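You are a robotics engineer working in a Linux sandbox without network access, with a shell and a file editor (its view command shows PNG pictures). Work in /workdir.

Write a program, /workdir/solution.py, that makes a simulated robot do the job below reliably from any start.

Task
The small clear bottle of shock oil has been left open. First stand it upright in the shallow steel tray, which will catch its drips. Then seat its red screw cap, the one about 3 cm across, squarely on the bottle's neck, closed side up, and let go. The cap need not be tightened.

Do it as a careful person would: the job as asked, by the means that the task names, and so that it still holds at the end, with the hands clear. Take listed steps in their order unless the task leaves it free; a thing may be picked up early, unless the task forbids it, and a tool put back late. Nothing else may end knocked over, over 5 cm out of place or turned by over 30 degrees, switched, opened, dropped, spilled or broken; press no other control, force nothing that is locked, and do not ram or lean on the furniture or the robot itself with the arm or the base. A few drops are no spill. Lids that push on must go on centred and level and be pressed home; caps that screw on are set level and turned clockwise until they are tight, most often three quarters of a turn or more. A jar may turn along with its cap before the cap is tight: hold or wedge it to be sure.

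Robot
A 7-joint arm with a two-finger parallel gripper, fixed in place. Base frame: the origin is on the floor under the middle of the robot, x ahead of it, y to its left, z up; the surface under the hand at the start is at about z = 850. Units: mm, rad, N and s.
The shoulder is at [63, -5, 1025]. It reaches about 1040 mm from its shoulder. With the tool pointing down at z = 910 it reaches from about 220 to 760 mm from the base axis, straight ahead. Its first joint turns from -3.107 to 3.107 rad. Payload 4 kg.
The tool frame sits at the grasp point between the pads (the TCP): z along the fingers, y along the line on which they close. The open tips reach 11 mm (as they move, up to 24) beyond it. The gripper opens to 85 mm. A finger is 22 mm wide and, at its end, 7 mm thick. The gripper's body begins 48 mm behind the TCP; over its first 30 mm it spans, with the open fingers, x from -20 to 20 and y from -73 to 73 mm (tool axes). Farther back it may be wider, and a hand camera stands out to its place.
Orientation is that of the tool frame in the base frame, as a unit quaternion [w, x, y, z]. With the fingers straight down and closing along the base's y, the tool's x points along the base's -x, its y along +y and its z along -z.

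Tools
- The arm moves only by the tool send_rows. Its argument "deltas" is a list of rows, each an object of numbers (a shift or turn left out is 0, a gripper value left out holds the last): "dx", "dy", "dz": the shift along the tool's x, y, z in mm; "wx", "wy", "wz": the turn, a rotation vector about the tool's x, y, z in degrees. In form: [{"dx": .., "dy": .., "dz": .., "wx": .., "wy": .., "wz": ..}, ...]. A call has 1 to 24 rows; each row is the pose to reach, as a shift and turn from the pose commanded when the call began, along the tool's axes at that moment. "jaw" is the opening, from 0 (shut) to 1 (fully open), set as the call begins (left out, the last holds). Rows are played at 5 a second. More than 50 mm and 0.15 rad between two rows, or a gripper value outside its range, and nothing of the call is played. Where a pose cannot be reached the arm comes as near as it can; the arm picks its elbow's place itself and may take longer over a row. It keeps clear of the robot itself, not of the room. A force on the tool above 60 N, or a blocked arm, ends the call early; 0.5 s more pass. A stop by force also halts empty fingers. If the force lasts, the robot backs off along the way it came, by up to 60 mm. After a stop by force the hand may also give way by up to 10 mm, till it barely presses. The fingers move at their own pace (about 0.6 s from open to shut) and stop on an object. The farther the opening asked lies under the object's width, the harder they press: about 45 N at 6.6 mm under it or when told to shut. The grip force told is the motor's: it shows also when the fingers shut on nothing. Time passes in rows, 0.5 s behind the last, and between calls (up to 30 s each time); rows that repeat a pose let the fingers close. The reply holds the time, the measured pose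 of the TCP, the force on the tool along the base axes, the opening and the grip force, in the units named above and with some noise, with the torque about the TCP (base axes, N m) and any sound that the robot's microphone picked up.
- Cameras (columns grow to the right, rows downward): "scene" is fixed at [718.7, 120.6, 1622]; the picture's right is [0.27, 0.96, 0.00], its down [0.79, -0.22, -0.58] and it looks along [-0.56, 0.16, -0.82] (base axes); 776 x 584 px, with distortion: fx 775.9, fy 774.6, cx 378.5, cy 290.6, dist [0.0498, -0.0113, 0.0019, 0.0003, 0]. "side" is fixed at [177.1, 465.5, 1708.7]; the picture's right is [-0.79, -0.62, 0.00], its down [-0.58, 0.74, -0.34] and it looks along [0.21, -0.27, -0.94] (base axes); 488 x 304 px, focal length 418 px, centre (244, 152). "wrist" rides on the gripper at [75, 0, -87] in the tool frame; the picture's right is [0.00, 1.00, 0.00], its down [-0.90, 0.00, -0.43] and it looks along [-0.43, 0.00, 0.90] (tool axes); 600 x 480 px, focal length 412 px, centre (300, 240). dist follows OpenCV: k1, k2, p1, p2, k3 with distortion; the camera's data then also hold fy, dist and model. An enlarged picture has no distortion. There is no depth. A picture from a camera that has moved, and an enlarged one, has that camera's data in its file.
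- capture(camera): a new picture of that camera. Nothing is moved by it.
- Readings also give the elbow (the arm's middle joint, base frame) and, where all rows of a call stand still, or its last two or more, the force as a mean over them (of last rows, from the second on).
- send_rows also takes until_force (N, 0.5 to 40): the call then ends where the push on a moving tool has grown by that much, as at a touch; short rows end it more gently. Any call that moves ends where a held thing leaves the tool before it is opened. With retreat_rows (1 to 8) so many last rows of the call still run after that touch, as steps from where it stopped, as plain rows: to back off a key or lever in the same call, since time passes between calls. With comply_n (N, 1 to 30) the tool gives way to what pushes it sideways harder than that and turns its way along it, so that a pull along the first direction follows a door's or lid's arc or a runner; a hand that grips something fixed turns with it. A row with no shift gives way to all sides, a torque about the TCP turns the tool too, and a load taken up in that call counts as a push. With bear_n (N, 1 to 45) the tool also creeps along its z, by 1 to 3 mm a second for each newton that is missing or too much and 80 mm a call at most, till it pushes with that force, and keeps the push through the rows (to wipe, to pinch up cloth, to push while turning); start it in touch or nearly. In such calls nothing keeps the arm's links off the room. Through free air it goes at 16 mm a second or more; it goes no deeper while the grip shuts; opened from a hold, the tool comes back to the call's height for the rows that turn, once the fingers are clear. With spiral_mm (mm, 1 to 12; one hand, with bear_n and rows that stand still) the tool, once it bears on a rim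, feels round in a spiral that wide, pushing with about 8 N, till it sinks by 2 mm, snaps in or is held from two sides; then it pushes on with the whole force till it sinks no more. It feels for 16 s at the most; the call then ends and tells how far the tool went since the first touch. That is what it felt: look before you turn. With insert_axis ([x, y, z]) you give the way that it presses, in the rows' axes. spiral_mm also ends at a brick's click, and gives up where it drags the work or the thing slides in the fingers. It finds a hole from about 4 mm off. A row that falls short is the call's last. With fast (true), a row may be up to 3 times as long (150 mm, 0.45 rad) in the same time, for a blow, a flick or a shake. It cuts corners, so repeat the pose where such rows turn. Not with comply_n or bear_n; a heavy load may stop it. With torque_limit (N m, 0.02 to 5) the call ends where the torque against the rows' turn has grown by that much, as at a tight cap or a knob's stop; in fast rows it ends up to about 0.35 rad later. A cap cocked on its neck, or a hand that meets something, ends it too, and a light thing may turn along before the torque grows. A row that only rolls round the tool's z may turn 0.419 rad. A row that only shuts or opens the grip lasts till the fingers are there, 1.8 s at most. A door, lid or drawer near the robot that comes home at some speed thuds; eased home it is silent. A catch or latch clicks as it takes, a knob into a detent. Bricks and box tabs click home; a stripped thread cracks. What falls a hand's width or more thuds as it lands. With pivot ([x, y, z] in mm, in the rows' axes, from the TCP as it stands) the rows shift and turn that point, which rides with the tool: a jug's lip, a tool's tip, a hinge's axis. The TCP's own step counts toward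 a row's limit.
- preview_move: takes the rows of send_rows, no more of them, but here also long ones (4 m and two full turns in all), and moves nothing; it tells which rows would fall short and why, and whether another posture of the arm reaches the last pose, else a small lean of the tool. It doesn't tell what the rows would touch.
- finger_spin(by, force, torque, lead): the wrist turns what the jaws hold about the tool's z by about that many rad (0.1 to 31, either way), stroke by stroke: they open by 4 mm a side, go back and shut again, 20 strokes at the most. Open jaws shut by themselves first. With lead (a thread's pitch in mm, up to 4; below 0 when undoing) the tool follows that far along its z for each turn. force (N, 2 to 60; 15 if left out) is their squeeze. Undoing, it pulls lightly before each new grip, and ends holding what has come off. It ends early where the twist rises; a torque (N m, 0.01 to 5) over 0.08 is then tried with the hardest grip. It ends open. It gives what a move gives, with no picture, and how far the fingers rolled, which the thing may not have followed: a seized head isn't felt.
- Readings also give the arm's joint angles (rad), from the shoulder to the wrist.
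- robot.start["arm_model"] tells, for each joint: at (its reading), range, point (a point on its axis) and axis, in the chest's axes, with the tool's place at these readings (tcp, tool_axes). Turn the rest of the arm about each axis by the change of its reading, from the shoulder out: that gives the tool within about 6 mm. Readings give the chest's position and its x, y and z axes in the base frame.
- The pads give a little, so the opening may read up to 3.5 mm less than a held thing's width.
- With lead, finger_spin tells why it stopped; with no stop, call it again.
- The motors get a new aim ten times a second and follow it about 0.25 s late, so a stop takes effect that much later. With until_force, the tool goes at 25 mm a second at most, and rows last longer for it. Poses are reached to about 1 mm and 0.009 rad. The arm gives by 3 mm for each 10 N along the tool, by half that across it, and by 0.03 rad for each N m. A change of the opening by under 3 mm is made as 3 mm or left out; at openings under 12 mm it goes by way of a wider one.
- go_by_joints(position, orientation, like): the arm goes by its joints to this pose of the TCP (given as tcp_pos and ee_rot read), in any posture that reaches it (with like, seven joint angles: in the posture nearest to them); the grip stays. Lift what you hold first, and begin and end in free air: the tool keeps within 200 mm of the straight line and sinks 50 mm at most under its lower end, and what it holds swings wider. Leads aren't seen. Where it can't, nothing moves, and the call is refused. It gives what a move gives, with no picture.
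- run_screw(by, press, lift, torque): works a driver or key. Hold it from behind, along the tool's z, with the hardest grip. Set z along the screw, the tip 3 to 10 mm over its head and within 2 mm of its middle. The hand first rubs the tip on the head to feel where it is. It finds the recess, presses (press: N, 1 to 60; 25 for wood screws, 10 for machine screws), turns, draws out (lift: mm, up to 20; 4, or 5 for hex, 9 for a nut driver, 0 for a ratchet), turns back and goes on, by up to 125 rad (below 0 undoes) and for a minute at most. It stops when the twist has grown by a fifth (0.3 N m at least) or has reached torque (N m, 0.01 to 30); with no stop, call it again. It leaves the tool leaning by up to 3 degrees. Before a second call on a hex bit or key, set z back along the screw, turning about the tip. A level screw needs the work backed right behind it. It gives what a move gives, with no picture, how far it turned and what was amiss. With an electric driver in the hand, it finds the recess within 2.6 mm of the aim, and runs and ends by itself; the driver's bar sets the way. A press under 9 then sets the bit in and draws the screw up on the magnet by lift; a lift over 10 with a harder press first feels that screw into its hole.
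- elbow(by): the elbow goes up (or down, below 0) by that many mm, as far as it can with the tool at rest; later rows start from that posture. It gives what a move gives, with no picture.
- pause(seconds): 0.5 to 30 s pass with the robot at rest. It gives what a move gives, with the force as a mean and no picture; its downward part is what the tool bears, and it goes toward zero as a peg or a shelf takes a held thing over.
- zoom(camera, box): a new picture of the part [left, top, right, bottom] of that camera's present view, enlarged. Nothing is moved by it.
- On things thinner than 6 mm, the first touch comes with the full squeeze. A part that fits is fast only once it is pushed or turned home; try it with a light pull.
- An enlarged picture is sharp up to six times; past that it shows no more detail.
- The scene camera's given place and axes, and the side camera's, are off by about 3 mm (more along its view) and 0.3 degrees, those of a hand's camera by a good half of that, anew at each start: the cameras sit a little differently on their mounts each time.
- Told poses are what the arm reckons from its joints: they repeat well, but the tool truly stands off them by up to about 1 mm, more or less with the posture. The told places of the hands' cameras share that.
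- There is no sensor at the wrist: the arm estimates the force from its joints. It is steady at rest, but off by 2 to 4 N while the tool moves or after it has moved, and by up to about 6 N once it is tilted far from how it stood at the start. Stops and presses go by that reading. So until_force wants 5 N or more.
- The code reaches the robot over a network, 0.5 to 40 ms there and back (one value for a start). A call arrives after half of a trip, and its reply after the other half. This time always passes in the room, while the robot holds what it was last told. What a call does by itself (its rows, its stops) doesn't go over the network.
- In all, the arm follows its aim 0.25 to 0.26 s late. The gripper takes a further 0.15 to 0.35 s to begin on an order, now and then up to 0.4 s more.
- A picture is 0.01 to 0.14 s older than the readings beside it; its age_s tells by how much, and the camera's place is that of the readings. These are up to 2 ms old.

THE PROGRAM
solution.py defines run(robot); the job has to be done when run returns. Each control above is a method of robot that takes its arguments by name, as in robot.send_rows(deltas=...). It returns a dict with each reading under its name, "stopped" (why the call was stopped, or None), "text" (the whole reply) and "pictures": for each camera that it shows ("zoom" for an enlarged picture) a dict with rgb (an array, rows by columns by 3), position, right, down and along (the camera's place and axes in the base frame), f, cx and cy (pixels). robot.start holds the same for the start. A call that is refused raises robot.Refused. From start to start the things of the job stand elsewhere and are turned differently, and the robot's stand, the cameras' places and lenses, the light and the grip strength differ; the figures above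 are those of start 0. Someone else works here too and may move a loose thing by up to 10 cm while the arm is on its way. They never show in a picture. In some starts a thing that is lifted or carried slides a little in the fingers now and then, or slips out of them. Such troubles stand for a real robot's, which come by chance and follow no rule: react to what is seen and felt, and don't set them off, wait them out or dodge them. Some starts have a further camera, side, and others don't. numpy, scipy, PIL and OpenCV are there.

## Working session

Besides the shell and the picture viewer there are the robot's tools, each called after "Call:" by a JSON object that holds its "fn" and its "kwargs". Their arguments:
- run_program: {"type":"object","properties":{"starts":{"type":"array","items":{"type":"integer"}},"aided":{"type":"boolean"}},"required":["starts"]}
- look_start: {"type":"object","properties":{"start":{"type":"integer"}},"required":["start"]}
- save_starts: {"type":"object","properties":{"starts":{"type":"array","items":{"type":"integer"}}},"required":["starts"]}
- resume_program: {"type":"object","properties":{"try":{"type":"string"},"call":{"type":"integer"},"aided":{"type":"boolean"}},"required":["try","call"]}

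Start 0 reads:
clock: 0.0
tcp_pos: [386.5, 248.8, 1136.9]
ee_rot: [0.0, -0.001, 1.0, 0.001]
force: [0.0, 0.0, 0.0]
moment: [0.0, 0.0, 0.0]
gripper_width: 85.2
gripper_force: 0.1
joint angles: [0.539, 0.237, -0.145, 1.299, 0.033, 1.609, 2.463]
elbow: [147.2, 46.1, 1434.0]
chest position: [-0.1, 0.1, 1024.8]
chest axes: [[1.0, 0.0004, 0.0], [-0.0004, 1.0, 0.0], [0.0, 0.0, 1.0]]
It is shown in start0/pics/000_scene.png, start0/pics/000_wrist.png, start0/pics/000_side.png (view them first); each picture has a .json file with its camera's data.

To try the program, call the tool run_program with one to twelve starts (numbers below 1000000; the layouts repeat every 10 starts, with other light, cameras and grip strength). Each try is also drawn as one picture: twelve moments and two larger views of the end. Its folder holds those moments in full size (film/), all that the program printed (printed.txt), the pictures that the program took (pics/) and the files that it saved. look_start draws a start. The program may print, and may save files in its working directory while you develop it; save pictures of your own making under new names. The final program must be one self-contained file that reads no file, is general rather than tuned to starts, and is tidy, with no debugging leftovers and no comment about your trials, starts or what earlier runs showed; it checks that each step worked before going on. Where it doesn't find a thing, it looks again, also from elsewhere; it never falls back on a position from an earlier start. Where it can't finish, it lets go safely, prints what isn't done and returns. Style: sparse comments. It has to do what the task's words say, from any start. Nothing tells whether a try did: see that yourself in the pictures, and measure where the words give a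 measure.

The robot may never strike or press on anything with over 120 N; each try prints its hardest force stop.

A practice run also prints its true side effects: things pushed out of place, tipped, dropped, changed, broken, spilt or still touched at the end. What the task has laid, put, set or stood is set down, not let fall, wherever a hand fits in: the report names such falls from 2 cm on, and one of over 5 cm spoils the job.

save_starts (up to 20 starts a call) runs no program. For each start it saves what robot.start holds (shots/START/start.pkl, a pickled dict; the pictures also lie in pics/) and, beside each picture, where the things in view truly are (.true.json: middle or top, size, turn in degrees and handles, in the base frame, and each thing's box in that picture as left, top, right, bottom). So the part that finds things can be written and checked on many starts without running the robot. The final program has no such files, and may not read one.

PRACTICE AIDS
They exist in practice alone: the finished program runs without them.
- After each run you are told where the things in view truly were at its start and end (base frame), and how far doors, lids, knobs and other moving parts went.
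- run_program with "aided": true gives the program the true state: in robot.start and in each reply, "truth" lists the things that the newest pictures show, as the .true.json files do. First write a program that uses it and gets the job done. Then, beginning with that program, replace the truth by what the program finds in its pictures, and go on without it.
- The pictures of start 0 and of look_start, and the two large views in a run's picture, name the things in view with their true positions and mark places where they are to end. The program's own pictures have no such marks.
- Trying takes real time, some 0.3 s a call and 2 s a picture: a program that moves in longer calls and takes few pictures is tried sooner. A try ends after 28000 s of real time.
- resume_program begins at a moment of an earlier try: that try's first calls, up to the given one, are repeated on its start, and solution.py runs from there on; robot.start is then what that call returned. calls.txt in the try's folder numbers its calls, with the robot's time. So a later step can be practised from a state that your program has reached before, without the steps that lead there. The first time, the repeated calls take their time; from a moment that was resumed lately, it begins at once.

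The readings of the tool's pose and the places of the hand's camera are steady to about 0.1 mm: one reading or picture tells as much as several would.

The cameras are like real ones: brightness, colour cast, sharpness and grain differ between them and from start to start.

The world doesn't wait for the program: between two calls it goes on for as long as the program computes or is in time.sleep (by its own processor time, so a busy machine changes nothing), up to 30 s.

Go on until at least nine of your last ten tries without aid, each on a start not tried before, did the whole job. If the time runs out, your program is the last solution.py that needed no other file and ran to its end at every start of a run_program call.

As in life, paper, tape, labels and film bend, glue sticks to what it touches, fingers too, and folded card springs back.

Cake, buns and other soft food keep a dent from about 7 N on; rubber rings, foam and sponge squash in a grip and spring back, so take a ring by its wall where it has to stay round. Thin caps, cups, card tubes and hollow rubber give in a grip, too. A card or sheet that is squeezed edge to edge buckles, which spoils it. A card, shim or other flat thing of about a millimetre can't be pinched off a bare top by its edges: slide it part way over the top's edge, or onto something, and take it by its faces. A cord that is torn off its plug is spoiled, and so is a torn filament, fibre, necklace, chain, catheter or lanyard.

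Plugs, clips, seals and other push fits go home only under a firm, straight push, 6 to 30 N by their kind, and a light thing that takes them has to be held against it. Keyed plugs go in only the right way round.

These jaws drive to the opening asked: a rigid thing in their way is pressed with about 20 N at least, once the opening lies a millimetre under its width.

```bash
cd /workdir; ls -laR . | head -50; cat start0/pics/*.json; nproc; python3 -c "import cv2, numpy, scipy; print(cv2.__version__, numpy.__version__, scipy.__version__)"
```

```text
.:
total 16
drwxr-xr-x  4 agent agent 4096 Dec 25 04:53 .
drwxr-xr-x 22 root  root  4096 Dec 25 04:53 ..
drwxr-xr-x  2 agent agent 4096 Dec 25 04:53 pics
drwxr-xr-x  3 agent agent 4096 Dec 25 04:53 start0

./pics:
total 8
drwxr-xr-x 2 agent agent 4096 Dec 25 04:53 .
drwxr-xr-x 4 agent agent 4096 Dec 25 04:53 ..

./start0:
total 12
drwxr-xr-x 3 agent agent 4096 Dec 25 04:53 .
drwxr-xr-x 4 agent agent 4096 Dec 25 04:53 ..
drwxr-xr-x 2 agent agent 4096 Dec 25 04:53 pics

./start0/pics:
total 1248
drwxr-xr-x 2 agent agent   4096 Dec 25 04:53 .
drwxr-xr-x 3 agent agent   4096 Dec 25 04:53 ..
-rw-r--r-- 1 agent agent    273 Jan  1  1970 000_scene.json
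-rw-r--r-- 1 agent agent 551503 Jan  1  1970 000_scene.png
-rw-r--r-- 1 agent agent    194 Jan  1  1970 000_side.json
-rw-r--r-- 1 agent agent 258943 Jan  1  1970 000_side.png
-rw-r--r-- 1 agent agent    190 Jan  1  1970 000_wrist.json
-rw-r--r-- 1 agent agent 439286 Jan  1  1970 000_wrist.png
{"position": [718.7, 120.6, 1622.0], "right": [0.2711, 0.9626, 0.0], "down": [0.7852, -0.2211, -0.5784], "along": [-0.5567, 0.1568, -0.8158], "f": 775.9, "cx": 378.5, "cy": 290.6, "fy": 774.6, "dist": [0.0498, -0.0113, 0.0019, 0.0003, 0], "model": "radial", "age_s": 0.029}{"position": [177.1, 465.5, 1708.7], "right": [-0.7884, -0.6151, 0.0], "down": [-0.5774, 0.74, -0.3449], "along": [0.2122, -0.272, -0.9386], "f": 417.6, "cx": 244.0, "cy": 152.0, "age_s": 0.048}{"position": [312.2, 248.2, 1224.3], "right": [-0.0016, 1.0, 0.0], "down": [0.9032, 0.0015, 0.4291], "along": [0.4291, 0.0007, -0.9032], "f": 412.4, "cx": 300.0, "cy": 240.0, "age_s": 0.055}2
4.12.0 2.3.5 1.16.1
```

View /workdir/start0/pics/000_scene.png

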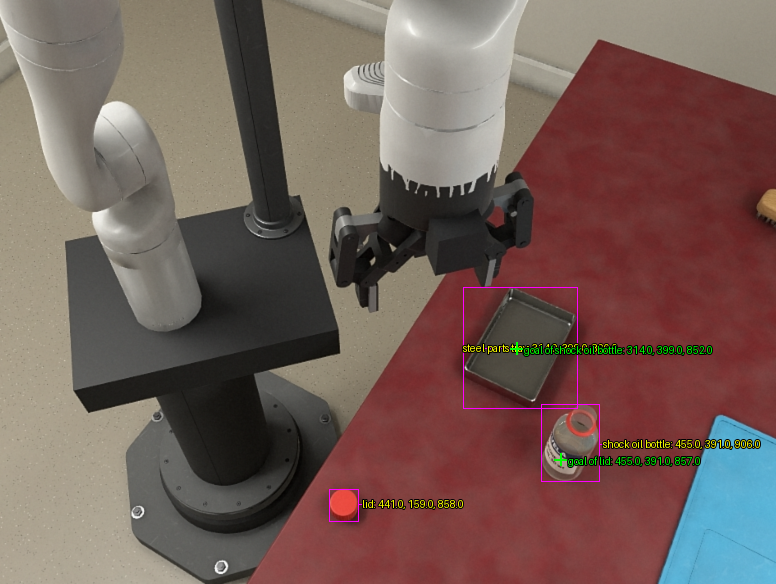

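View /workdir/start0/pics/000_wrist.png

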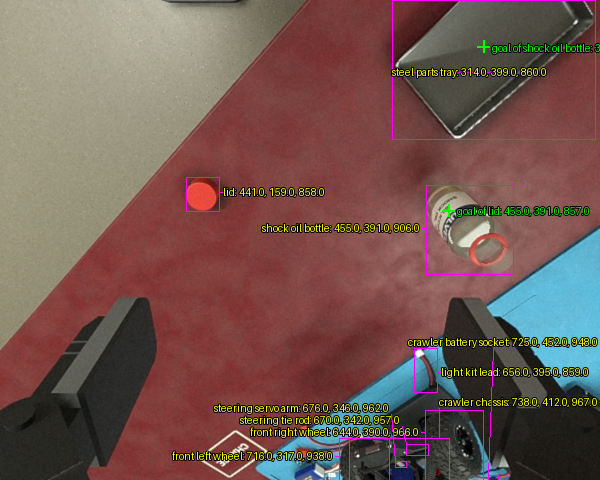

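View /workdir/start0/pics/000_side.png

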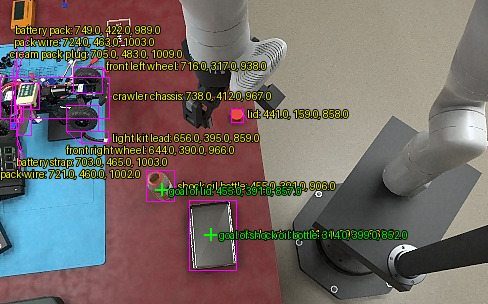

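Call:
{"fn": "save_starts", "kwargs": {"starts": [0,1,2,3,4,5,6,7,8,9,10,11,12,13,14,15,16,17,18,19]}}

```text
shots/0: start.pkl, pics/000_scene.true.json, pics/000_wrist.true.json, pics/000_side.true.json
shots/1: start.pkl, pics/000_scene.true.json, pics/000_wrist.true.json, pics/000_side.true.json
shots/2: start.pkl, pics/000_scene.true.json, pics/000_wrist.true.json, pics/000_side.true.json
shots/3: start.pkl, pics/000_scene.true.json, pics/000_wrist.true.json, pics/000_side.true.json
shots/4: start.pkl, pics/000_scene.true.json, pics/000_wrist.true.json, pics/000_side.true.json
shots/5: start.pkl, pics/000_scene.true.json, pics/000_wrist.true.json, pics/000_side.true.json
shots/6: start.pkl, pics/000_scene.true.json, pics/000_wrist.true.json, pics/000_side.true.json
shots/7: start.pkl, pics/000_scene.true.json, pics/000_wrist.true.json, pics/000_side.true.json
shots/8: start.pkl, pics/000_scene.true.json, pics/000_wrist.true.json, pics/000_side.true.json
shots/9: start.pkl, pics/000_scene.true.json, pics/000_wrist.true.json, pics/000_side.true.json
shots/10: start.pkl, pics/000_scene.true.json, pics/000_wrist.true.json, pics/000_side.true.json
shots/11: start.pkl, pics/000_scene.true.json, pics/000_wrist.true.json, pics/000_side.true.json
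shots/12: start.pkl, pics/000_scene.true.json, pics/000_wrist.true.json, pics/000_side.true.json
shots/13: start.pkl, pics/000_scene.true.json, pics/000_wrist.true.json, pics/000_side.true.json
shots/14: start.pkl, pics/000_scene.true.json, pics/000_wrist.true.json, pics/000_side.true.json
shots/15: start.pkl, pics/000_scene.true.json, pics/000_wrist.true.json, pics/000_side.true.json
shots/16: start.pkl, pics/000_scene.true.json, pics/000_wrist.true.json, pics/000_side.true.json
shots/17: start.pkl, pics/000_scene.true.json, pics/000_wrist.true.json, pics/000_side.true.json
shots/18: start.pkl, pics/000_scene.true.json, pics/000_wrist.true.json, pics/000_side.true.json
shots/19: start.pkl, pics/000_scene.true.json, pics/000_wrist.true.json, pics/000_side.true.json
```

```bash
cd /workdir; ls shots/0 shots/0/pics; cat shots/0/pics/000_scene.true.json; echo; cat shots/0/pics/000_wrist.true.json | head -c 3000; python3 -c "
import pickle
d=pickle.load(open('shots/0/start.pkl','rb'))
for k,v in d.items():
    if k=='pictures':
        for c,p in v.items(): print(c,{a:(b.shape if a=='rgb' else b) for a,b in p.items()})
    else: print(k,v)
"
```

```text
shots/0:
pics
start.pkl

shots/0/pics:
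000_scene.json
000_scene.png
000_scene.true.json
000_side.json
000_side.png
000_side.true.json
000_wrist.json
000_wrist.png
000_wrist.true.json
{"time_s": 0.0, "things": [{"name": "shock oil bottle", "centre": [455.0, 391.0, 906.0], "size": [42.0, 42.0, 113.0], "yaw": -8.0, "tilt": 0, "foot_top_z": [850.0, 963.0], "box": [541, 404, 599, 481]}, {"name": "steel parts tray", "top": [314.0, 399.0, 852.0], "size": [108.0, 66.0], "yaw": -45.0}, {"name": "lid", "centre": [441.0, 159.0, 858.0], "size": [28.0, 28.0, 16.0], "yaw": -45.0, "tilt": 0, "foot_top_z": [850.0, 866.0], "box": [329, 489, 358, 521]}, {"name": "steel parts tray", "centre": [314.0, 399.0, 860.0], "size": [130.0, 85.0, 20.0], "yaw": -45.0, "tilt": 0, "foot_top_z": [850.0, 870.0], "box": [463, 287, 577, 408]}, {"name": "front right wheel", "centre": [644.0, 390.0, 966.0], "moves": "turns", "axis": [0.68, -0.68, -0.26], "pivot": [644.0, 390.0, 966.0], "now": -0.0, "shut_open": [0.0, 360.0]}, {"name": "steering tie rod", "centre": [670.0, 342.0, 957.0], "moves": "turns", "axis": [0.18, -0.18, 0.97], "pivot": [696.0, 317.0, 948.0], "now": -0.0, "shut_open": [0.0, 30.0]}, {"name": "steering servo arm", "centre": [676.0, 346.0, 962.0], "moves": "turns", "axis": [0.18, -0.18, 0.97], "pivot": [682.0, 352.0, 962.0], "now": 0.0, "shut_open": [0.0, 30.0]}, {"name": "front left wheel", "centre": [716.0, 317.0, 938.0], "moves": "turns", "axis": [0.68, -0.68, -0.26], "pivot": [716.0, 317.0, 938.0], "now": -0.0, "shut_open": [0.0, 360.0]}, {"name": "battery strap", "centre": [703.0, 465.0, 1003.0], "handles": [[683.0, 484.0, 1010.0]], "moves": "turns", "axis": [-0.71, -0.71, 0.0], "pivot": [726.0, 441.0, 1000.0], "now": 180.0, "shut_open": [0.0, 180.0]}, {"name": "light kit lead", "centre": [656.0, 395.0, 859.0], "size": [29.0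, 57.0, 7.0], "yaw": -45.0, "tilt": 8, "foot_top_z": [852.0, 867.0]}, {"name": "cream pack plug", "centre": [705.0, 483.0, 1009.0], "size": [6.0, 10.0, 13.0], "yaw": 142.0, "tilt": 103, "foot_top_z": [1005.0, 1014.0]}, {"name": "pack wire", "centre": [721.0, 460.0, 1002.0], "corners": [[739.0, 447.0, 998.0], [706.0, 477.0, 1008.0], [706.0, 477.0, 1008.0], [739.0, 447.0, 998.0]], "top_z": 1008.0}, {"name": "pack wire", "centre": [724.0, 463.0, 1003.0], "corners": [[741.0, 450.0, 998.0], [710.0, 480.0, 1008.0], [710.0, 480.0, 1008.0], [741.0, 450.0, 998.0]], "top_z": 1008.0}, {"name": "crawler chassis", "centre": [738.0, 412.0, 967.0], "size": [87.0, 263.0, 66.0], "yaw": -45.0, "tilt": 15, "foot_top_z": [924.0, 1010.0]}, {"name": "battery pack", "centre": [749.0, 422.0, 989.0], "size": [55.0, 32.0, 17.0], "yaw": -45.0, "tilt": 15, "foot_top_z": [973.0, 1004.0]}, {"name": "crawler battery socket", "centre": [725.0, 452.0, 948.0], "size": [7.0, 12.0, 9.0], "yaw": 135.0, "tilt": 177, "foot_top_z": [943.0, 953.0]}]}
{"time_s": 0.0, "things": [{"name": "shock oil bottle", "centre": [455.0, 391.0, 906.0], "size": [42.0, 42.0, 113.0], "yaw": -8.0, "tilt": 0, "foot_top_z": [850.0, 963.0], "box": [426, 185, 513, 274]}, {"name": "steel parts tray", "top": [314.0, 399.0, 852.0], "size": [108.0, 66.0], "yaw": -45.0}, {"name": "lid", "centre": [441.0, 159.0, 858.0], "size": [28.0, 28.0, 16.0], "yaw": -45.0, "tilt": 0, "foot_top_z": [850.0, 866.0], "box": [186, 177, 219, 211]}, {"name": "steel parts tray", "centre": [314.0, 399.0, 860.0], "size": [130.0, 85.0, 20.0], "yaw": -45.0, "tilt": 0, "foot_top_z": [850.0, 870.0], "box": [392, 0, 595, 139]}, {"name": "front right wheel", "centre": [644.0, 390.0, 966.0], "moves": "turns", "axis": [0.68, -0.68, -0.26], "pivot": [644.0, 390.0, 966.0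], "now": -0.0, "shut_open": [0.0, 360.0], "box": [425, 410, 483, 480]}, {"name": "steering tie rod", "centre": [670.0, 342.0, 957.0], "moves": "turns", "axis": [0.18, -0.18, 0.97], "pivot": [696.0, 317.0, 948.0], "now": -0.0, "shut_open": [0.0, 30.0], "box": [406, 444, 428, 455]}, {"name": "steering servo arm", "centre": [676.0, 346.0, 962.0], "moves": "turns", "axis": [0.18, -0.18, 0.97], "pivot": [682.0, 352.0, 962.0], "now": 0.0, "shut_open": [0.0, 30.0], "box": [395, 461, 406, 467]}, {"name": "front left wheel", "centre": [716.0, 317.0, 938.0], "moves": "turns", "axis": [0.68, -0.68, -0.26], "pivot": [716.0, 317.0, 938.0], "now": -0.0, "shut_open": [0.0, 360.0], "box": [339, 438, 389, 480]}, {"name": "battery strap", "centre": [703.0, 465.0, 1003.0], "handles": [[683.0, 484.0, 1010.0]], "moves": "turns", "axis": [-0.71, -0.71, 0.0], "pivot": [726.0, 441.0, 1000.0], "now": 180.0, "shut_open": [0.0, 180.0]}, {"name": "light kit lead", "centre": [656.0, 395.0, 859.0], "size": [29.0, 57.0, 7.0], "yaw": -45.0, "tilt": 8, "foot_top_z": [852.0, 867.0], "box": [414, 348, 437, 392]}, {"name": "cream pack plug", "centre": [705.0, 483.0, 1009.0], "size": [6.0, 10.0, 13.0], "yaw": 142.0, "tilt": 103, "foot_top_z": [1005.0, 1014.0]}, {"name": "pack wire", "centre": [721.0, 460.0, 1002.0], "corners": [[739.0, 447.0, 998.0], [706.0, 477.0, 1008.0], [706.0, 477.0, 1008.0], [739.0, 447.0, 998.0]], "top_z": 1008.0}, {"name": "pack wire", "centre": [724.0, 463.0, 1003.0], "corners": [[741.0, 450.0, 998.0], [710.0, 480.0, 1008.0], [710.0, 480.0, 1008.0], [741.0, 450.0, 998.0]], "top_z": 1008.0}, {"name": "crawler chassis", "centre": [738.0, 412.0, 967.0], "size": [87.0, 263.0, 66.0], "yaw": -45.0, "tilt": 15, "foot_top_z": [924.0, 1010.0], "box": [349, 438, 449, 480]}, {"name": "battery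 pack", "centre": [749.0, 422.0, 989.0], "size": [55.0, 32.0, 17.0], "yaw": -45.0, "tilt": 15, "foot_top_z": [973.0, 1004.0]}, {"name": "crawler battery socket", "centre": [725.0, 452.0, 948.0], "size": [7.0, 12.0, 9.0], "yaw": 135.0, "tilt": 177, "foot_top_z": [943.0, 953.0], "box": [488, 475, 498, 480]}]}stopped None
text clock: 0.0
tcp_pos: [386.5, 248.8, 1136.9]
ee_rot: [0.0, -0.001, 1.0, 0.001]
force: [0.0, 0.0, 0.0]
moment: [0.0, 0.0, 0.0]
gripper_width: 85.2
gripper_force: 0.1
joint angles: [0.539, 0.237, -0.145, 1.299, 0.033, 1.609, 2.463]
elbow: [147.2, 46.1, 1434.0]
chest position: [-0.1, 0.1, 1024.8]
chest axes: [[1.0, 0.0004, 0.0], [-0.0004, 1.0, 0.0], [0.0, 0.0, 1.0]]
clock 0.0
tcp_pos [386.5, 248.8, 1136.9]
ee_rot [0.0, -0.001, 1.0, 0.001]
force [0.0, 0.0, 0.0]
moment [0.0, 0.0, 0.0]
gripper_width 85.2
gripper_force 0.1
joint angles [0.539, 0.237, -0.145, 1.299, 0.033, 1.609, 2.463]
elbow [147.2, 46.1, 1434.0]
chest position [-0.1, 0.1, 1024.8]
chest axes [[1.0, 0.0004, 0.0], [-0.0004, 1.0, 0.0], [0.0, 0.0, 1.0]]
scene {'position': array([ 718.7,  120.6, 1622. ]), 'right': array([0.2711, 0.9626, 0.    ]), 'down': array([ 0.7852, -0.2211, -0.5784]), 'along': array([-0.5567,  0.1568, -0.8158]), 'f': 775.9, 'cx': 378.5, 'cy': 290.6, 'fy': 774.6, 'dist': array([ 0.0498, -0.0113,  0.0019,  0.0003,  0.    ]), 'model': 'radial', 'age_s': 0.029, 'rgb': (584, 776, 3)}
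wrist {'position': array([ 312.2,  248.2, 1224.3]), 'right': array([-0.0016,  1.    ,  0.    ]), 'down': array([0.9032, 0.0015, 0.4291]), 'along': array([ 4.291e-01,  7.000e-04, -9.032e-01]), 'f': 412.4, 'cx': 300.0, 'cy': 240.0, 'age_s': 0.055, 'rgb': (480, 600, 3)}
side {'position': array([ 177.1,  465.5, 1708.7]), 'right': array([-0.7884, -0.6151,  0.    ]), 'down': array([-0.5774,  0.74  , -0.3449]), 'along': array([ 0.2122, -0.272 , -0.9386]), 'f': 417.6, 'cx': 244.0, 'cy': 152.0, 'age_s': 0.048, 'rgb': (304, 488, 3)}
arm_model {'at': [0.54, 0.23667, -0.14539, 1.298, 0.03334, 1.60867, 2.46214], 'range': [[-3.05433, 3.05433], [-2.19911, 2.19911], [-3.05433, 3.05433], [0.03491, 2.53073], [-3.05433, 3.05433], [-2.04204, 2.04204], [-3.05433, 3.05433]], 'point': [[60.0, 0.0, -128.4], [62.8, -4.6, 0.0], [108.3, 15.3, 204.5], [146.6, 45.6, 409.3], [304.5, 181.5, 417.5], [386.7, 248.2, 421.6], [386.6, 248.5, 254.1]], 'axis': [[0.0, 0.0, 1.0], [-0.5142, 0.8577, 0.0], [-0.201, -0.1205, -0.9721], [-0.6296, 0.7762, 0.034], [-0.7769, -0.6285, -0.0385], [-0.629, 0.7774, 0.0006], [-0.0001, -0.0009, 1.0]], 'slides': [False, False, False, False, False, False, False], 'tcp': [386.6, 248.6, 112.1], 'tool_axes': [[-1.0, -0.0007, -0.0001], [-0.0007, 1.0, 0.0009], [0.0001, 0.0009, -1.0]]}
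```

```bash
cd /workdir; mkdir -p dev; cat > dev/summ.py <<'E'
import pickle,json,glob,sys,numpy as np,cv2
for s in range(20):
    d=pickle.load(open(f'shots/{s}/start.pkl','rb'))
    print(s,d['tcp_pos'],d['ee_rot'],list(d['pictures']), d['joint angles'], 'scene',d['pictures']['scene']['position'],d['pictures']['scene']['rgb'].shape, d['pictures']['wrist']['f'])
    seen={}
    for f in glob.glob(f'shots/{s}/pics/*.true.json'):
        for t in json.load(open(f))['things']:
            if 'centre' in t: seen.setdefault(t['name'],[t,[]])[1].append(f.split('_')[-1][:-10] if 'box' in t else '')
    for n in ['shock oil bottle','lid','steel parts tray']:
        t,c=seen.get(n,({},[]))
        print('    ',n,t.get('centre'),t.get('size'),t.get('yaw'),t.get('tilt'),t.get('foot_top_z'),c)
    print('    ',[n for n in seen if n not in ['shock oil bottle','lid','steel parts tray']])
for cam in ['scene','wrist','side']:
  for k in range(2):
    ims=[]
    for s in range(k*10,k*10+10):
        d=pickle.load(open(f'shots/{s}/start.pkl','rb'))
        im=d['pictures'][cam]['rgb'] if cam in d['pictures'] else np.zeros((10,10,3),np.uint8)
        im=cv2.resize(im,(500,390),interpolation=cv2.INTER_AREA).copy()
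        cv2.putText(im,str(s),(5,25),0,0.9,(255,255,0),2)
        ims.append(im)
    ims+= [ims[0]*0]*2
    cv2.imwrite(f'dev/m_{cam}{k}.png',np.vstack([np.hstack(ims[i:i+4]) for i in (0,4,8)])[...,::-1])
E
python3 dev/summ.py
```

```text
0 [386.5, 248.8, 1136.9] [0.0, -0.001, 1.0, 0.001] ['scene', 'wrist', 'side'] [0.539, 0.237, -0.145, 1.299, 0.033, 1.609, 2.463] scene [ 718.7  120.6 1622. ] (584, 776, 3) 412.4
     shock oil bottle [455.0, 391.0, 906.0] [42.0, 42.0, 113.0] -8.0 0 [850.0, 963.0] ['wrist', 'side', 'scene']
     lid [441.0, 159.0, 858.0] [28.0, 28.0, 16.0] -45.0 0 [850.0, 866.0] ['wrist', 'side', 'scene']
     steel parts tray [314.0, 399.0, 860.0] [130.0, 85.0, 20.0] -45.0 0 [850.0, 870.0] ['wrist', 'side', 'scene']
     ['front right wheel', 'steering tie rod', 'steering servo arm', 'front left wheel', 'battery strap', 'light kit lead', 'cream pack plug', 'pack wire', 'crawler chassis', 'battery pack', 'crawler battery socket']
1 [62.8, 370.6, 1119.3] [0.0, -0.001, 1.0, 0.0] ['scene', 'wrist', 'side'] [1.557, 0.134, -0.003, 1.477, 0.002, 1.531, 1.583] scene [ 742.4  -26.1 1612.7] (584, 776, 3) 412.4
     shock oil bottle [501.0, 364.0, 906.0] [42.0, 42.0, 113.0] -175.0 0 [850.0, 963.0] ['wrist', 'side', 'scene']
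     lid [602.0, 249.0, 858.0] [28.0, 28.0, 16.0] -45.0 0 [850.0, 866.0] ['', 'side', 'scene']
     steel parts tray None None None None None []
     []
2 [358.1, 115.1, 1157.7] [0.0, 0.0, 1.0, 0.0] ['scene', 'wrist', 'side'] [0.143, 0.021, -0.225, 1.482, 0.005, 1.639, 2.773] scene [ 144.3  861.5 1458.7] (584, 776, 3) 412.4
     shock oil bottle [571.0, 392.0, 906.0] [42.0, 42.0, 113.0] 38.0 0 [850.0, 963.0] ['wrist', 'side', 'scene']
     lid [490.0, 207.0, 858.0] [28.0, 28.0, 16.0] -45.0 0 [850.0, 866.0] ['wrist', 'side', 'scene']
     steel parts tray [363.0, 448.0, 860.0] [130.0, 85.0, 20.0] -45.0 0 [850.0, 870.0] ['wrist', 'side', 'scene']
     []
3 [352.9, -130.0, 1177.9] [0.0, 0.0, 1.0, 0.0] ['scene', 'wrist', 'side'] [-0.265, 0.017, 0.161, 1.419, -0.003, 1.705, -2.716] scene [ -79.7  560.9 1562.7] (584, 776, 3) 412.4
     shock oil bottle [633.0, 120.0, 906.0] [42.0, 42.0, 113.0] -132.0 0 [850.0, 963.0] ['', 'side', 'scene']
     lid [654.0, 230.0, 858.0] [28.0, 28.0, 16.0] -45.0 0 [850.0, 866.0] ['wrist', 'side', 'scene']
     steel parts tray None None None None None []
     []
4 [288.7, 318.0, 1131.0] [0.0, 0.0, 1.0, 0.0] ['scene', 'wrist', 'side'] [0.953, 0.185, 0.01, 1.381, -0.002, 1.578, 2.199] scene [ 822.2 -175.9 1394.5] (584, 776, 3) 412.4
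     shock oil bottle [452.0, 245.0, 906.0] [42.0, 42.0, 113.0] -107.0 0 [850.0, 963.0] ['wrist', 'side', 'scene']
     lid [470.0, 117.0, 858.0] [28.0, 28.0, 16.0] -45.0 0 [850.0, 866.0] ['wrist', 'side', 'scene']
     steel parts tray [343.0, 357.0, 860.0] [130.0, 85.0, 20.0] -45.0 0 [850.0, 870.0] ['wrist', 'side', 'scene']
     ['front right wheel']
5 [216.8, 307.9, 1165.4] [0.0, 0.0, 1.0, 0.002] ['scene', 'wrist', 'side'] [1.121, 0.075, 0.028, 1.398, -0.003, 1.665, 2.049] scene [ 704.7  849.4 1404.9] (584, 776, 3) 412.4
     shock oil bottle [544.0, 460.0, 906.0] [42.0, 42.0, 113.0] 108.0 0 [850.0, 963.0] ['wrist', 'side', 'scene']
     lid [506.0, 153.0, 858.0] [28.0, 28.0, 16.0] -45.0 0 [850.0, 866.0] ['wrist', 'side', 'scene']
     steel parts tray [379.0, 393.0, 860.0] [130.0, 85.0, 20.0] -45.0 0 [850.0, 870.0] ['wrist', 'side', 'scene']
     []
6 [463.0, 235.9, 1134.7] [0.0, 0.0, 1.0, 0.0] ['scene', 'wrist', 'side'] [0.325, 0.398, -0.342, 1.1, 0.131, 1.665, 2.512] scene [ 763.  -126.9 1539. ] (584, 776, 3) 412.4
     shock oil bottle [503.0, 306.0, 906.0] [42.0, 42.0, 113.0] -76.0 0 [850.0, 963.0] ['wrist', 'side', 'scene']
     lid [621.0, 268.0, 858.0] [28.0, 28.0, 16.0] -45.0 0 [850.0, 866.0] ['wrist', 'side', 'scene']
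     steel parts tray [493.0, 508.0, 860.0] [130.0, 85.0, 20.0] -45.0 0 [850.0, 870.0] ['wrist', 'side', 'scene']
     ['front right wheel', 'right steering knuckle', 'steering tie rod', 'steering servo arm', 'left steering knuckle', 'front left wheel', 'battery strap', 'light kit lead', 'cream pack plug', 'pack wire', 'crawler chassis', 'battery pack']
7 [470.9, 234.6, 1120.3] [0.0, 0.0, 1.0, 0.0] ['scene', 'wrist', 'side'] [0.305, 0.414, -0.36, 1.122, 0.141, 1.628, 2.513] scene [ 949.3  444.  1468.5] (584, 776, 3) 412.4
     shock oil bottle [489.0, 439.0, 906.0] [42.0, 42.0, 113.0] 14.0 0 [850.0, 963.0] ['wrist', 'side', 'scene']
     lid [494.0, 141.0, 858.0] [28.0, 28.0, 16.0] -45.0 0 [850.0, 866.0] ['wrist', 'side', 'scene']
     steel parts tray [367.0, 381.0, 860.0] [130.0, 85.0, 20.0] -45.0 0 [850.0, 870.0] ['wrist', 'side', 'scene']
     ['front right wheel', 'steering tie rod', 'steering servo arm', 'front left wheel', 'battery strap', 'light kit lead', 'cream pack plug', 'pack wire', 'crawler chassis', 'battery pack', 'work stand']
8 [92.3, 410.5, 1116.1] [0.0, 0.0, 1.0, 0.0] ['scene', 'wrist', 'side'] [1.597, 0.23, 0.145, 1.368, -0.035, 1.545, 1.688] scene [ 714.3    4.5 1561.1] (584, 776, 3) 412.4
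     shock oil bottle [443.0, 236.0, 906.0] [42.0, 42.0, 113.0] 140.0 0 [850.0, 963.0] ['wrist', 'side', 'scene']
     lid [463.0, 180.0, 858.0] [28.0, 28.0, 16.0] -45.0 0 [850.0, 866.0] ['wrist', 'side', 'scene']
     steel parts tray [336.0, 421.0, 860.0] [130.0, 85.0, 20.0] -45.0 0 [850.0, 870.0] ['wrist', 'side', 'scene']
     []
9 [343.1, 248.2, 1081.8] [0.0, 0.0, 1.0, 0.0] ['scene', 'wrist', 'side'] [0.559, 0.166, -0.19, 1.564, 0.031, 1.415, 2.391] scene [ 884.1  253.3 1576.1] (584, 776, 3) 412.4
     shock oil bottle [457.0, 327.0, 906.0] [42.0, 42.0, 113.0] 62.0 0 [850.0, 963.0] ['wrist', 'side', 'scene']
     lid [563.0, 280.0, 858.0] [28.0, 28.0, 16.0] -45.0 0 [850.0, 866.0] ['wrist', 'side', 'scene']
     steel parts tray [436.0, 520.0, 860.0] [130.0, 85.0, 20.0] -45.0 0 [850.0, 870.0] ['wrist', 'side', 'scene']
     ['front right wheel', 'right steering knuckle', 'steering tie rod', 'steering servo arm', 'front left wheel', 'light kit lead', 'cream pack balance plug', 'balance wire', 'battery strap', 'cream pack plug']
10 [372.9, 51.4, 1190.6] [0.0, 0.0, 1.0, 0.001] ['scene', 'wrist', 'side'] [2.065, -0.456, 1.229, 1.405, 0.449, 1.868, 2.41] scene [  77.2  768.8 1463.8] (584, 776, 3) 412.4
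     shock oil bottle [455.0, 391.0, 906.0] [42.0, 42.0, 113.0] -8.0 0 [850.0, 963.0] ['wrist', 'side', 'scene']
     lid [441.0, 159.0, 858.0] [28.0, 28.0, 16.0] -45.0 0 [850.0, 866.0] ['wrist', 'side', 'scene']
     steel parts tray None None None None None []
     []
11 [294.4, 234.4, 1183.8] [0.001, -0.001, 1.0, 0.001] ['scene', 'wrist', 'side'] [0.787, 0.049, 0.007, 1.368, 0.0, 1.723, 2.363] scene [ 690.3 -112.4 1572.1] (584, 776, 3) 412.4
     shock oil bottle [501.0, 364.0, 906.0] [42.0, 42.0, 113.0] -175.0 0 [850.0, 963.0] ['wrist', 'side', 'scene']
     lid [602.0, 249.0, 858.0] [28.0, 28.0, 16.0] -45.0 0 [850.0, 866.0] ['wrist', 'side', 'scene']
     steel parts tray None None None None None []
     []
12 [376.2, -7.4, 1138.3] [0.0, 0.0, 1.0, 0.0] ['scene', 'wrist', 'side'] [1.908, -0.572, 1.168, 1.585, 0.534, 1.772, 2.454] scene [-100.3  592.2 1518.8] (584, 776, 3) 412.4
     shock oil bottle [571.0, 392.0, 906.0] [42.0, 42.0, 113.0] 38.0 0 [850.0, 963.0] ['', 'side', 'scene']
     lid [490.0, 207.0, 858.0] [28.0, 28.0, 16.0] -45.0 0 [850.0, 866.0] ['wrist', 'side', 'scene']
     steel parts tray None None None None None []
     []
13 [212.1, 310.9, 1159.1] [0.001, 0.0, 1.0, 0.0] ['scene', 'wrist', 'side'] [1.091, 0.077, -0.024, 1.415, 0.003, 1.648, 2.026] scene [ 913.6 -218.1 1419.1] (584, 776, 3) 412.4
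     shock oil bottle [633.0, 120.0, 906.0] [42.0, 42.0, 113.0] -132.0 0 [850.0, 963.0] ['wrist', 'side', 'scene']
     lid [654.0, 230.0, 858.0] [28.0, 28.0, 16.0] -45.0 0 [850.0, 866.0] ['wrist', 'side', 'scene']
     steel parts tray None None None None None []
     []
14 [380.9, 257.6, 1129.9] [0.002, 0.0, 1.0, 0.0] ['scene', 'wrist', 'side'] [0.634, 0.234, -0.052, 1.321, 0.014, 1.585, 2.456] scene [ 722.2  244.  1623.4] (584, 776, 3) 412.4
     shock oil bottle [452.0, 246.0, 906.0] [42.0, 42.0, 113.0] -107.0 0 [850.0, 963.0] ['wrist', 'side', 'scene']
     lid [470.0, 117.0, 858.0] [28.0, 28.0, 16.0] -45.0 0 [850.0, 866.0] ['wrist', 'side', 'scene']
     steel parts tray [343.0, 357.0, 860.0] [130.0, 85.0, 20.0] -45.0 0 [850.0, 870.0] ['wrist', 'side', 'scene']
     ['front right wheel', 'battery strap', 'front left wheel', 'light kit lead', 'crawler chassis', 'battery pack']
15 [376.3, 6.7, 1183.6] [0.001, -0.001, 1.0, 0.0] ['scene', 'wrist', 'side'] [1.885, -0.431, 1.244, 1.435, 0.422, 1.829, 2.587] scene [-275.1  822.6 1699. ] (584, 776, 3) 412.4
     shock oil bottle [544.0, 460.0, 906.0] [42.0, 42.0, 113.0] 108.0 0 [850.0, 963.0] ['', 'side', 'scene']
     lid [506.0, 153.0, 858.0] [28.0, 28.0, 16.0] -45.0 0 [850.0, 866.0] ['wrist', 'side', 'scene']
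     steel parts tray None None None None None []
     []
16 [376.1, 1.3, 1207.3] [0.0, 0.002, 1.0, 0.002] ['scene', 'wrist', 'side'] [1.852, -0.368, 1.297, 1.347, 0.37, 1.876, 2.681] scene [1206.4 -238.2 1675.1] (584, 776, 3) 412.4
     shock oil bottle [503.0, 306.0, 906.0] [42.0, 42.0, 113.0] -76.0 0 [850.0, 963.0] ['wrist', 'side', 'scene']
     lid [621.0, 268.0, 858.0] [28.0, 28.0, 16.0] -45.0 0 [850.0, 866.0] ['wrist', 'side', 'scene']
     steel parts tray None None None None None []
     []
17 [382.0, 256.0, 1133.6] [0.0, 0.0, 1.0, 0.0] ['scene', 'wrist', 'side'] [0.63, 0.234, -0.051, 1.309, 0.012, 1.599, 2.463] scene [ 577.5 -226.  1574.4] (584, 776, 3) 412.4
     shock oil bottle [489.0, 439.0, 906.0] [42.0, 42.0, 113.0] 14.0 0 [850.0, 963.0] ['wrist', 'side', 'scene']
     lid [494.0, 141.0, 858.0] [28.0, 28.0, 16.0] -45.0 0 [850.0, 866.0] ['wrist', 'side', 'scene']
     steel parts tray [367.0, 381.0, 860.0] [130.0, 85.0, 20.0] -45.0 0 [850.0, 870.0] ['wrist', 'side', 'scene']
     ['front right wheel', 'right steering knuckle', 'steering tie rod', 'steering servo arm']
18 [144.7, 347.3, 1146.8] [0.0, 0.0, 1.0, 0.0] ['scene', 'wrist', 'side'] [1.328, 0.103, 0.002, 1.428, 0.0, 1.611, 1.813] scene [ 729.9  354.6 1596.4] (584, 776, 3) 412.4
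     shock oil bottle [443.0, 236.0, 906.0] [42.0, 42.0, 113.0] 140.0 0 [850.0, 963.0] ['wrist', 'side', 'scene']
     lid [463.0, 180.0, 858.0] [28.0, 28.0, 16.0] -45.0 0 [850.0, 866.0] ['wrist', 'side', 'scene']
     steel parts tray [336.0, 421.0, 860.0] [130.0, 85.0, 20.0] -45.0 0 [850.0, 870.0] ['wrist', 'side', 'scene']
     []
19 [396.2, 234.2, 1175.6] [0.0, 0.0, 1.0, 0.001] ['scene', 'wrist', 'side'] [0.473, 0.248, -0.187, 1.162, 0.045, 1.735, 2.494] scene [  91.1  732.2 1563.1] (584, 776, 3) 412.4
     shock oil bottle [457.0, 328.0, 906.0] [42.0, 42.0, 113.0] 62.0 0 [850.0, 963.0] ['wrist', 'side', 'scene']
     lid [563.0, 280.0, 858.0] [28.0, 28.0, 16.0] -45.0 0 [850.0, 866.0] ['wrist', 'side', 'scene']
     steel parts tray [435.0, 521.0, 860.0] [130.0, 85.0, 20.0] -45.0 0 [850.0, 870.0] ['wrist', 'side', 'scene']
     ['front right wheel', 'steering tie rod', 'steering servo arm', 'left steering knuckle', 'front left wheel', 'cream pack balance plug', 'balance wire', 'battery strap', 'cream pack plug', 'pack wire']
```

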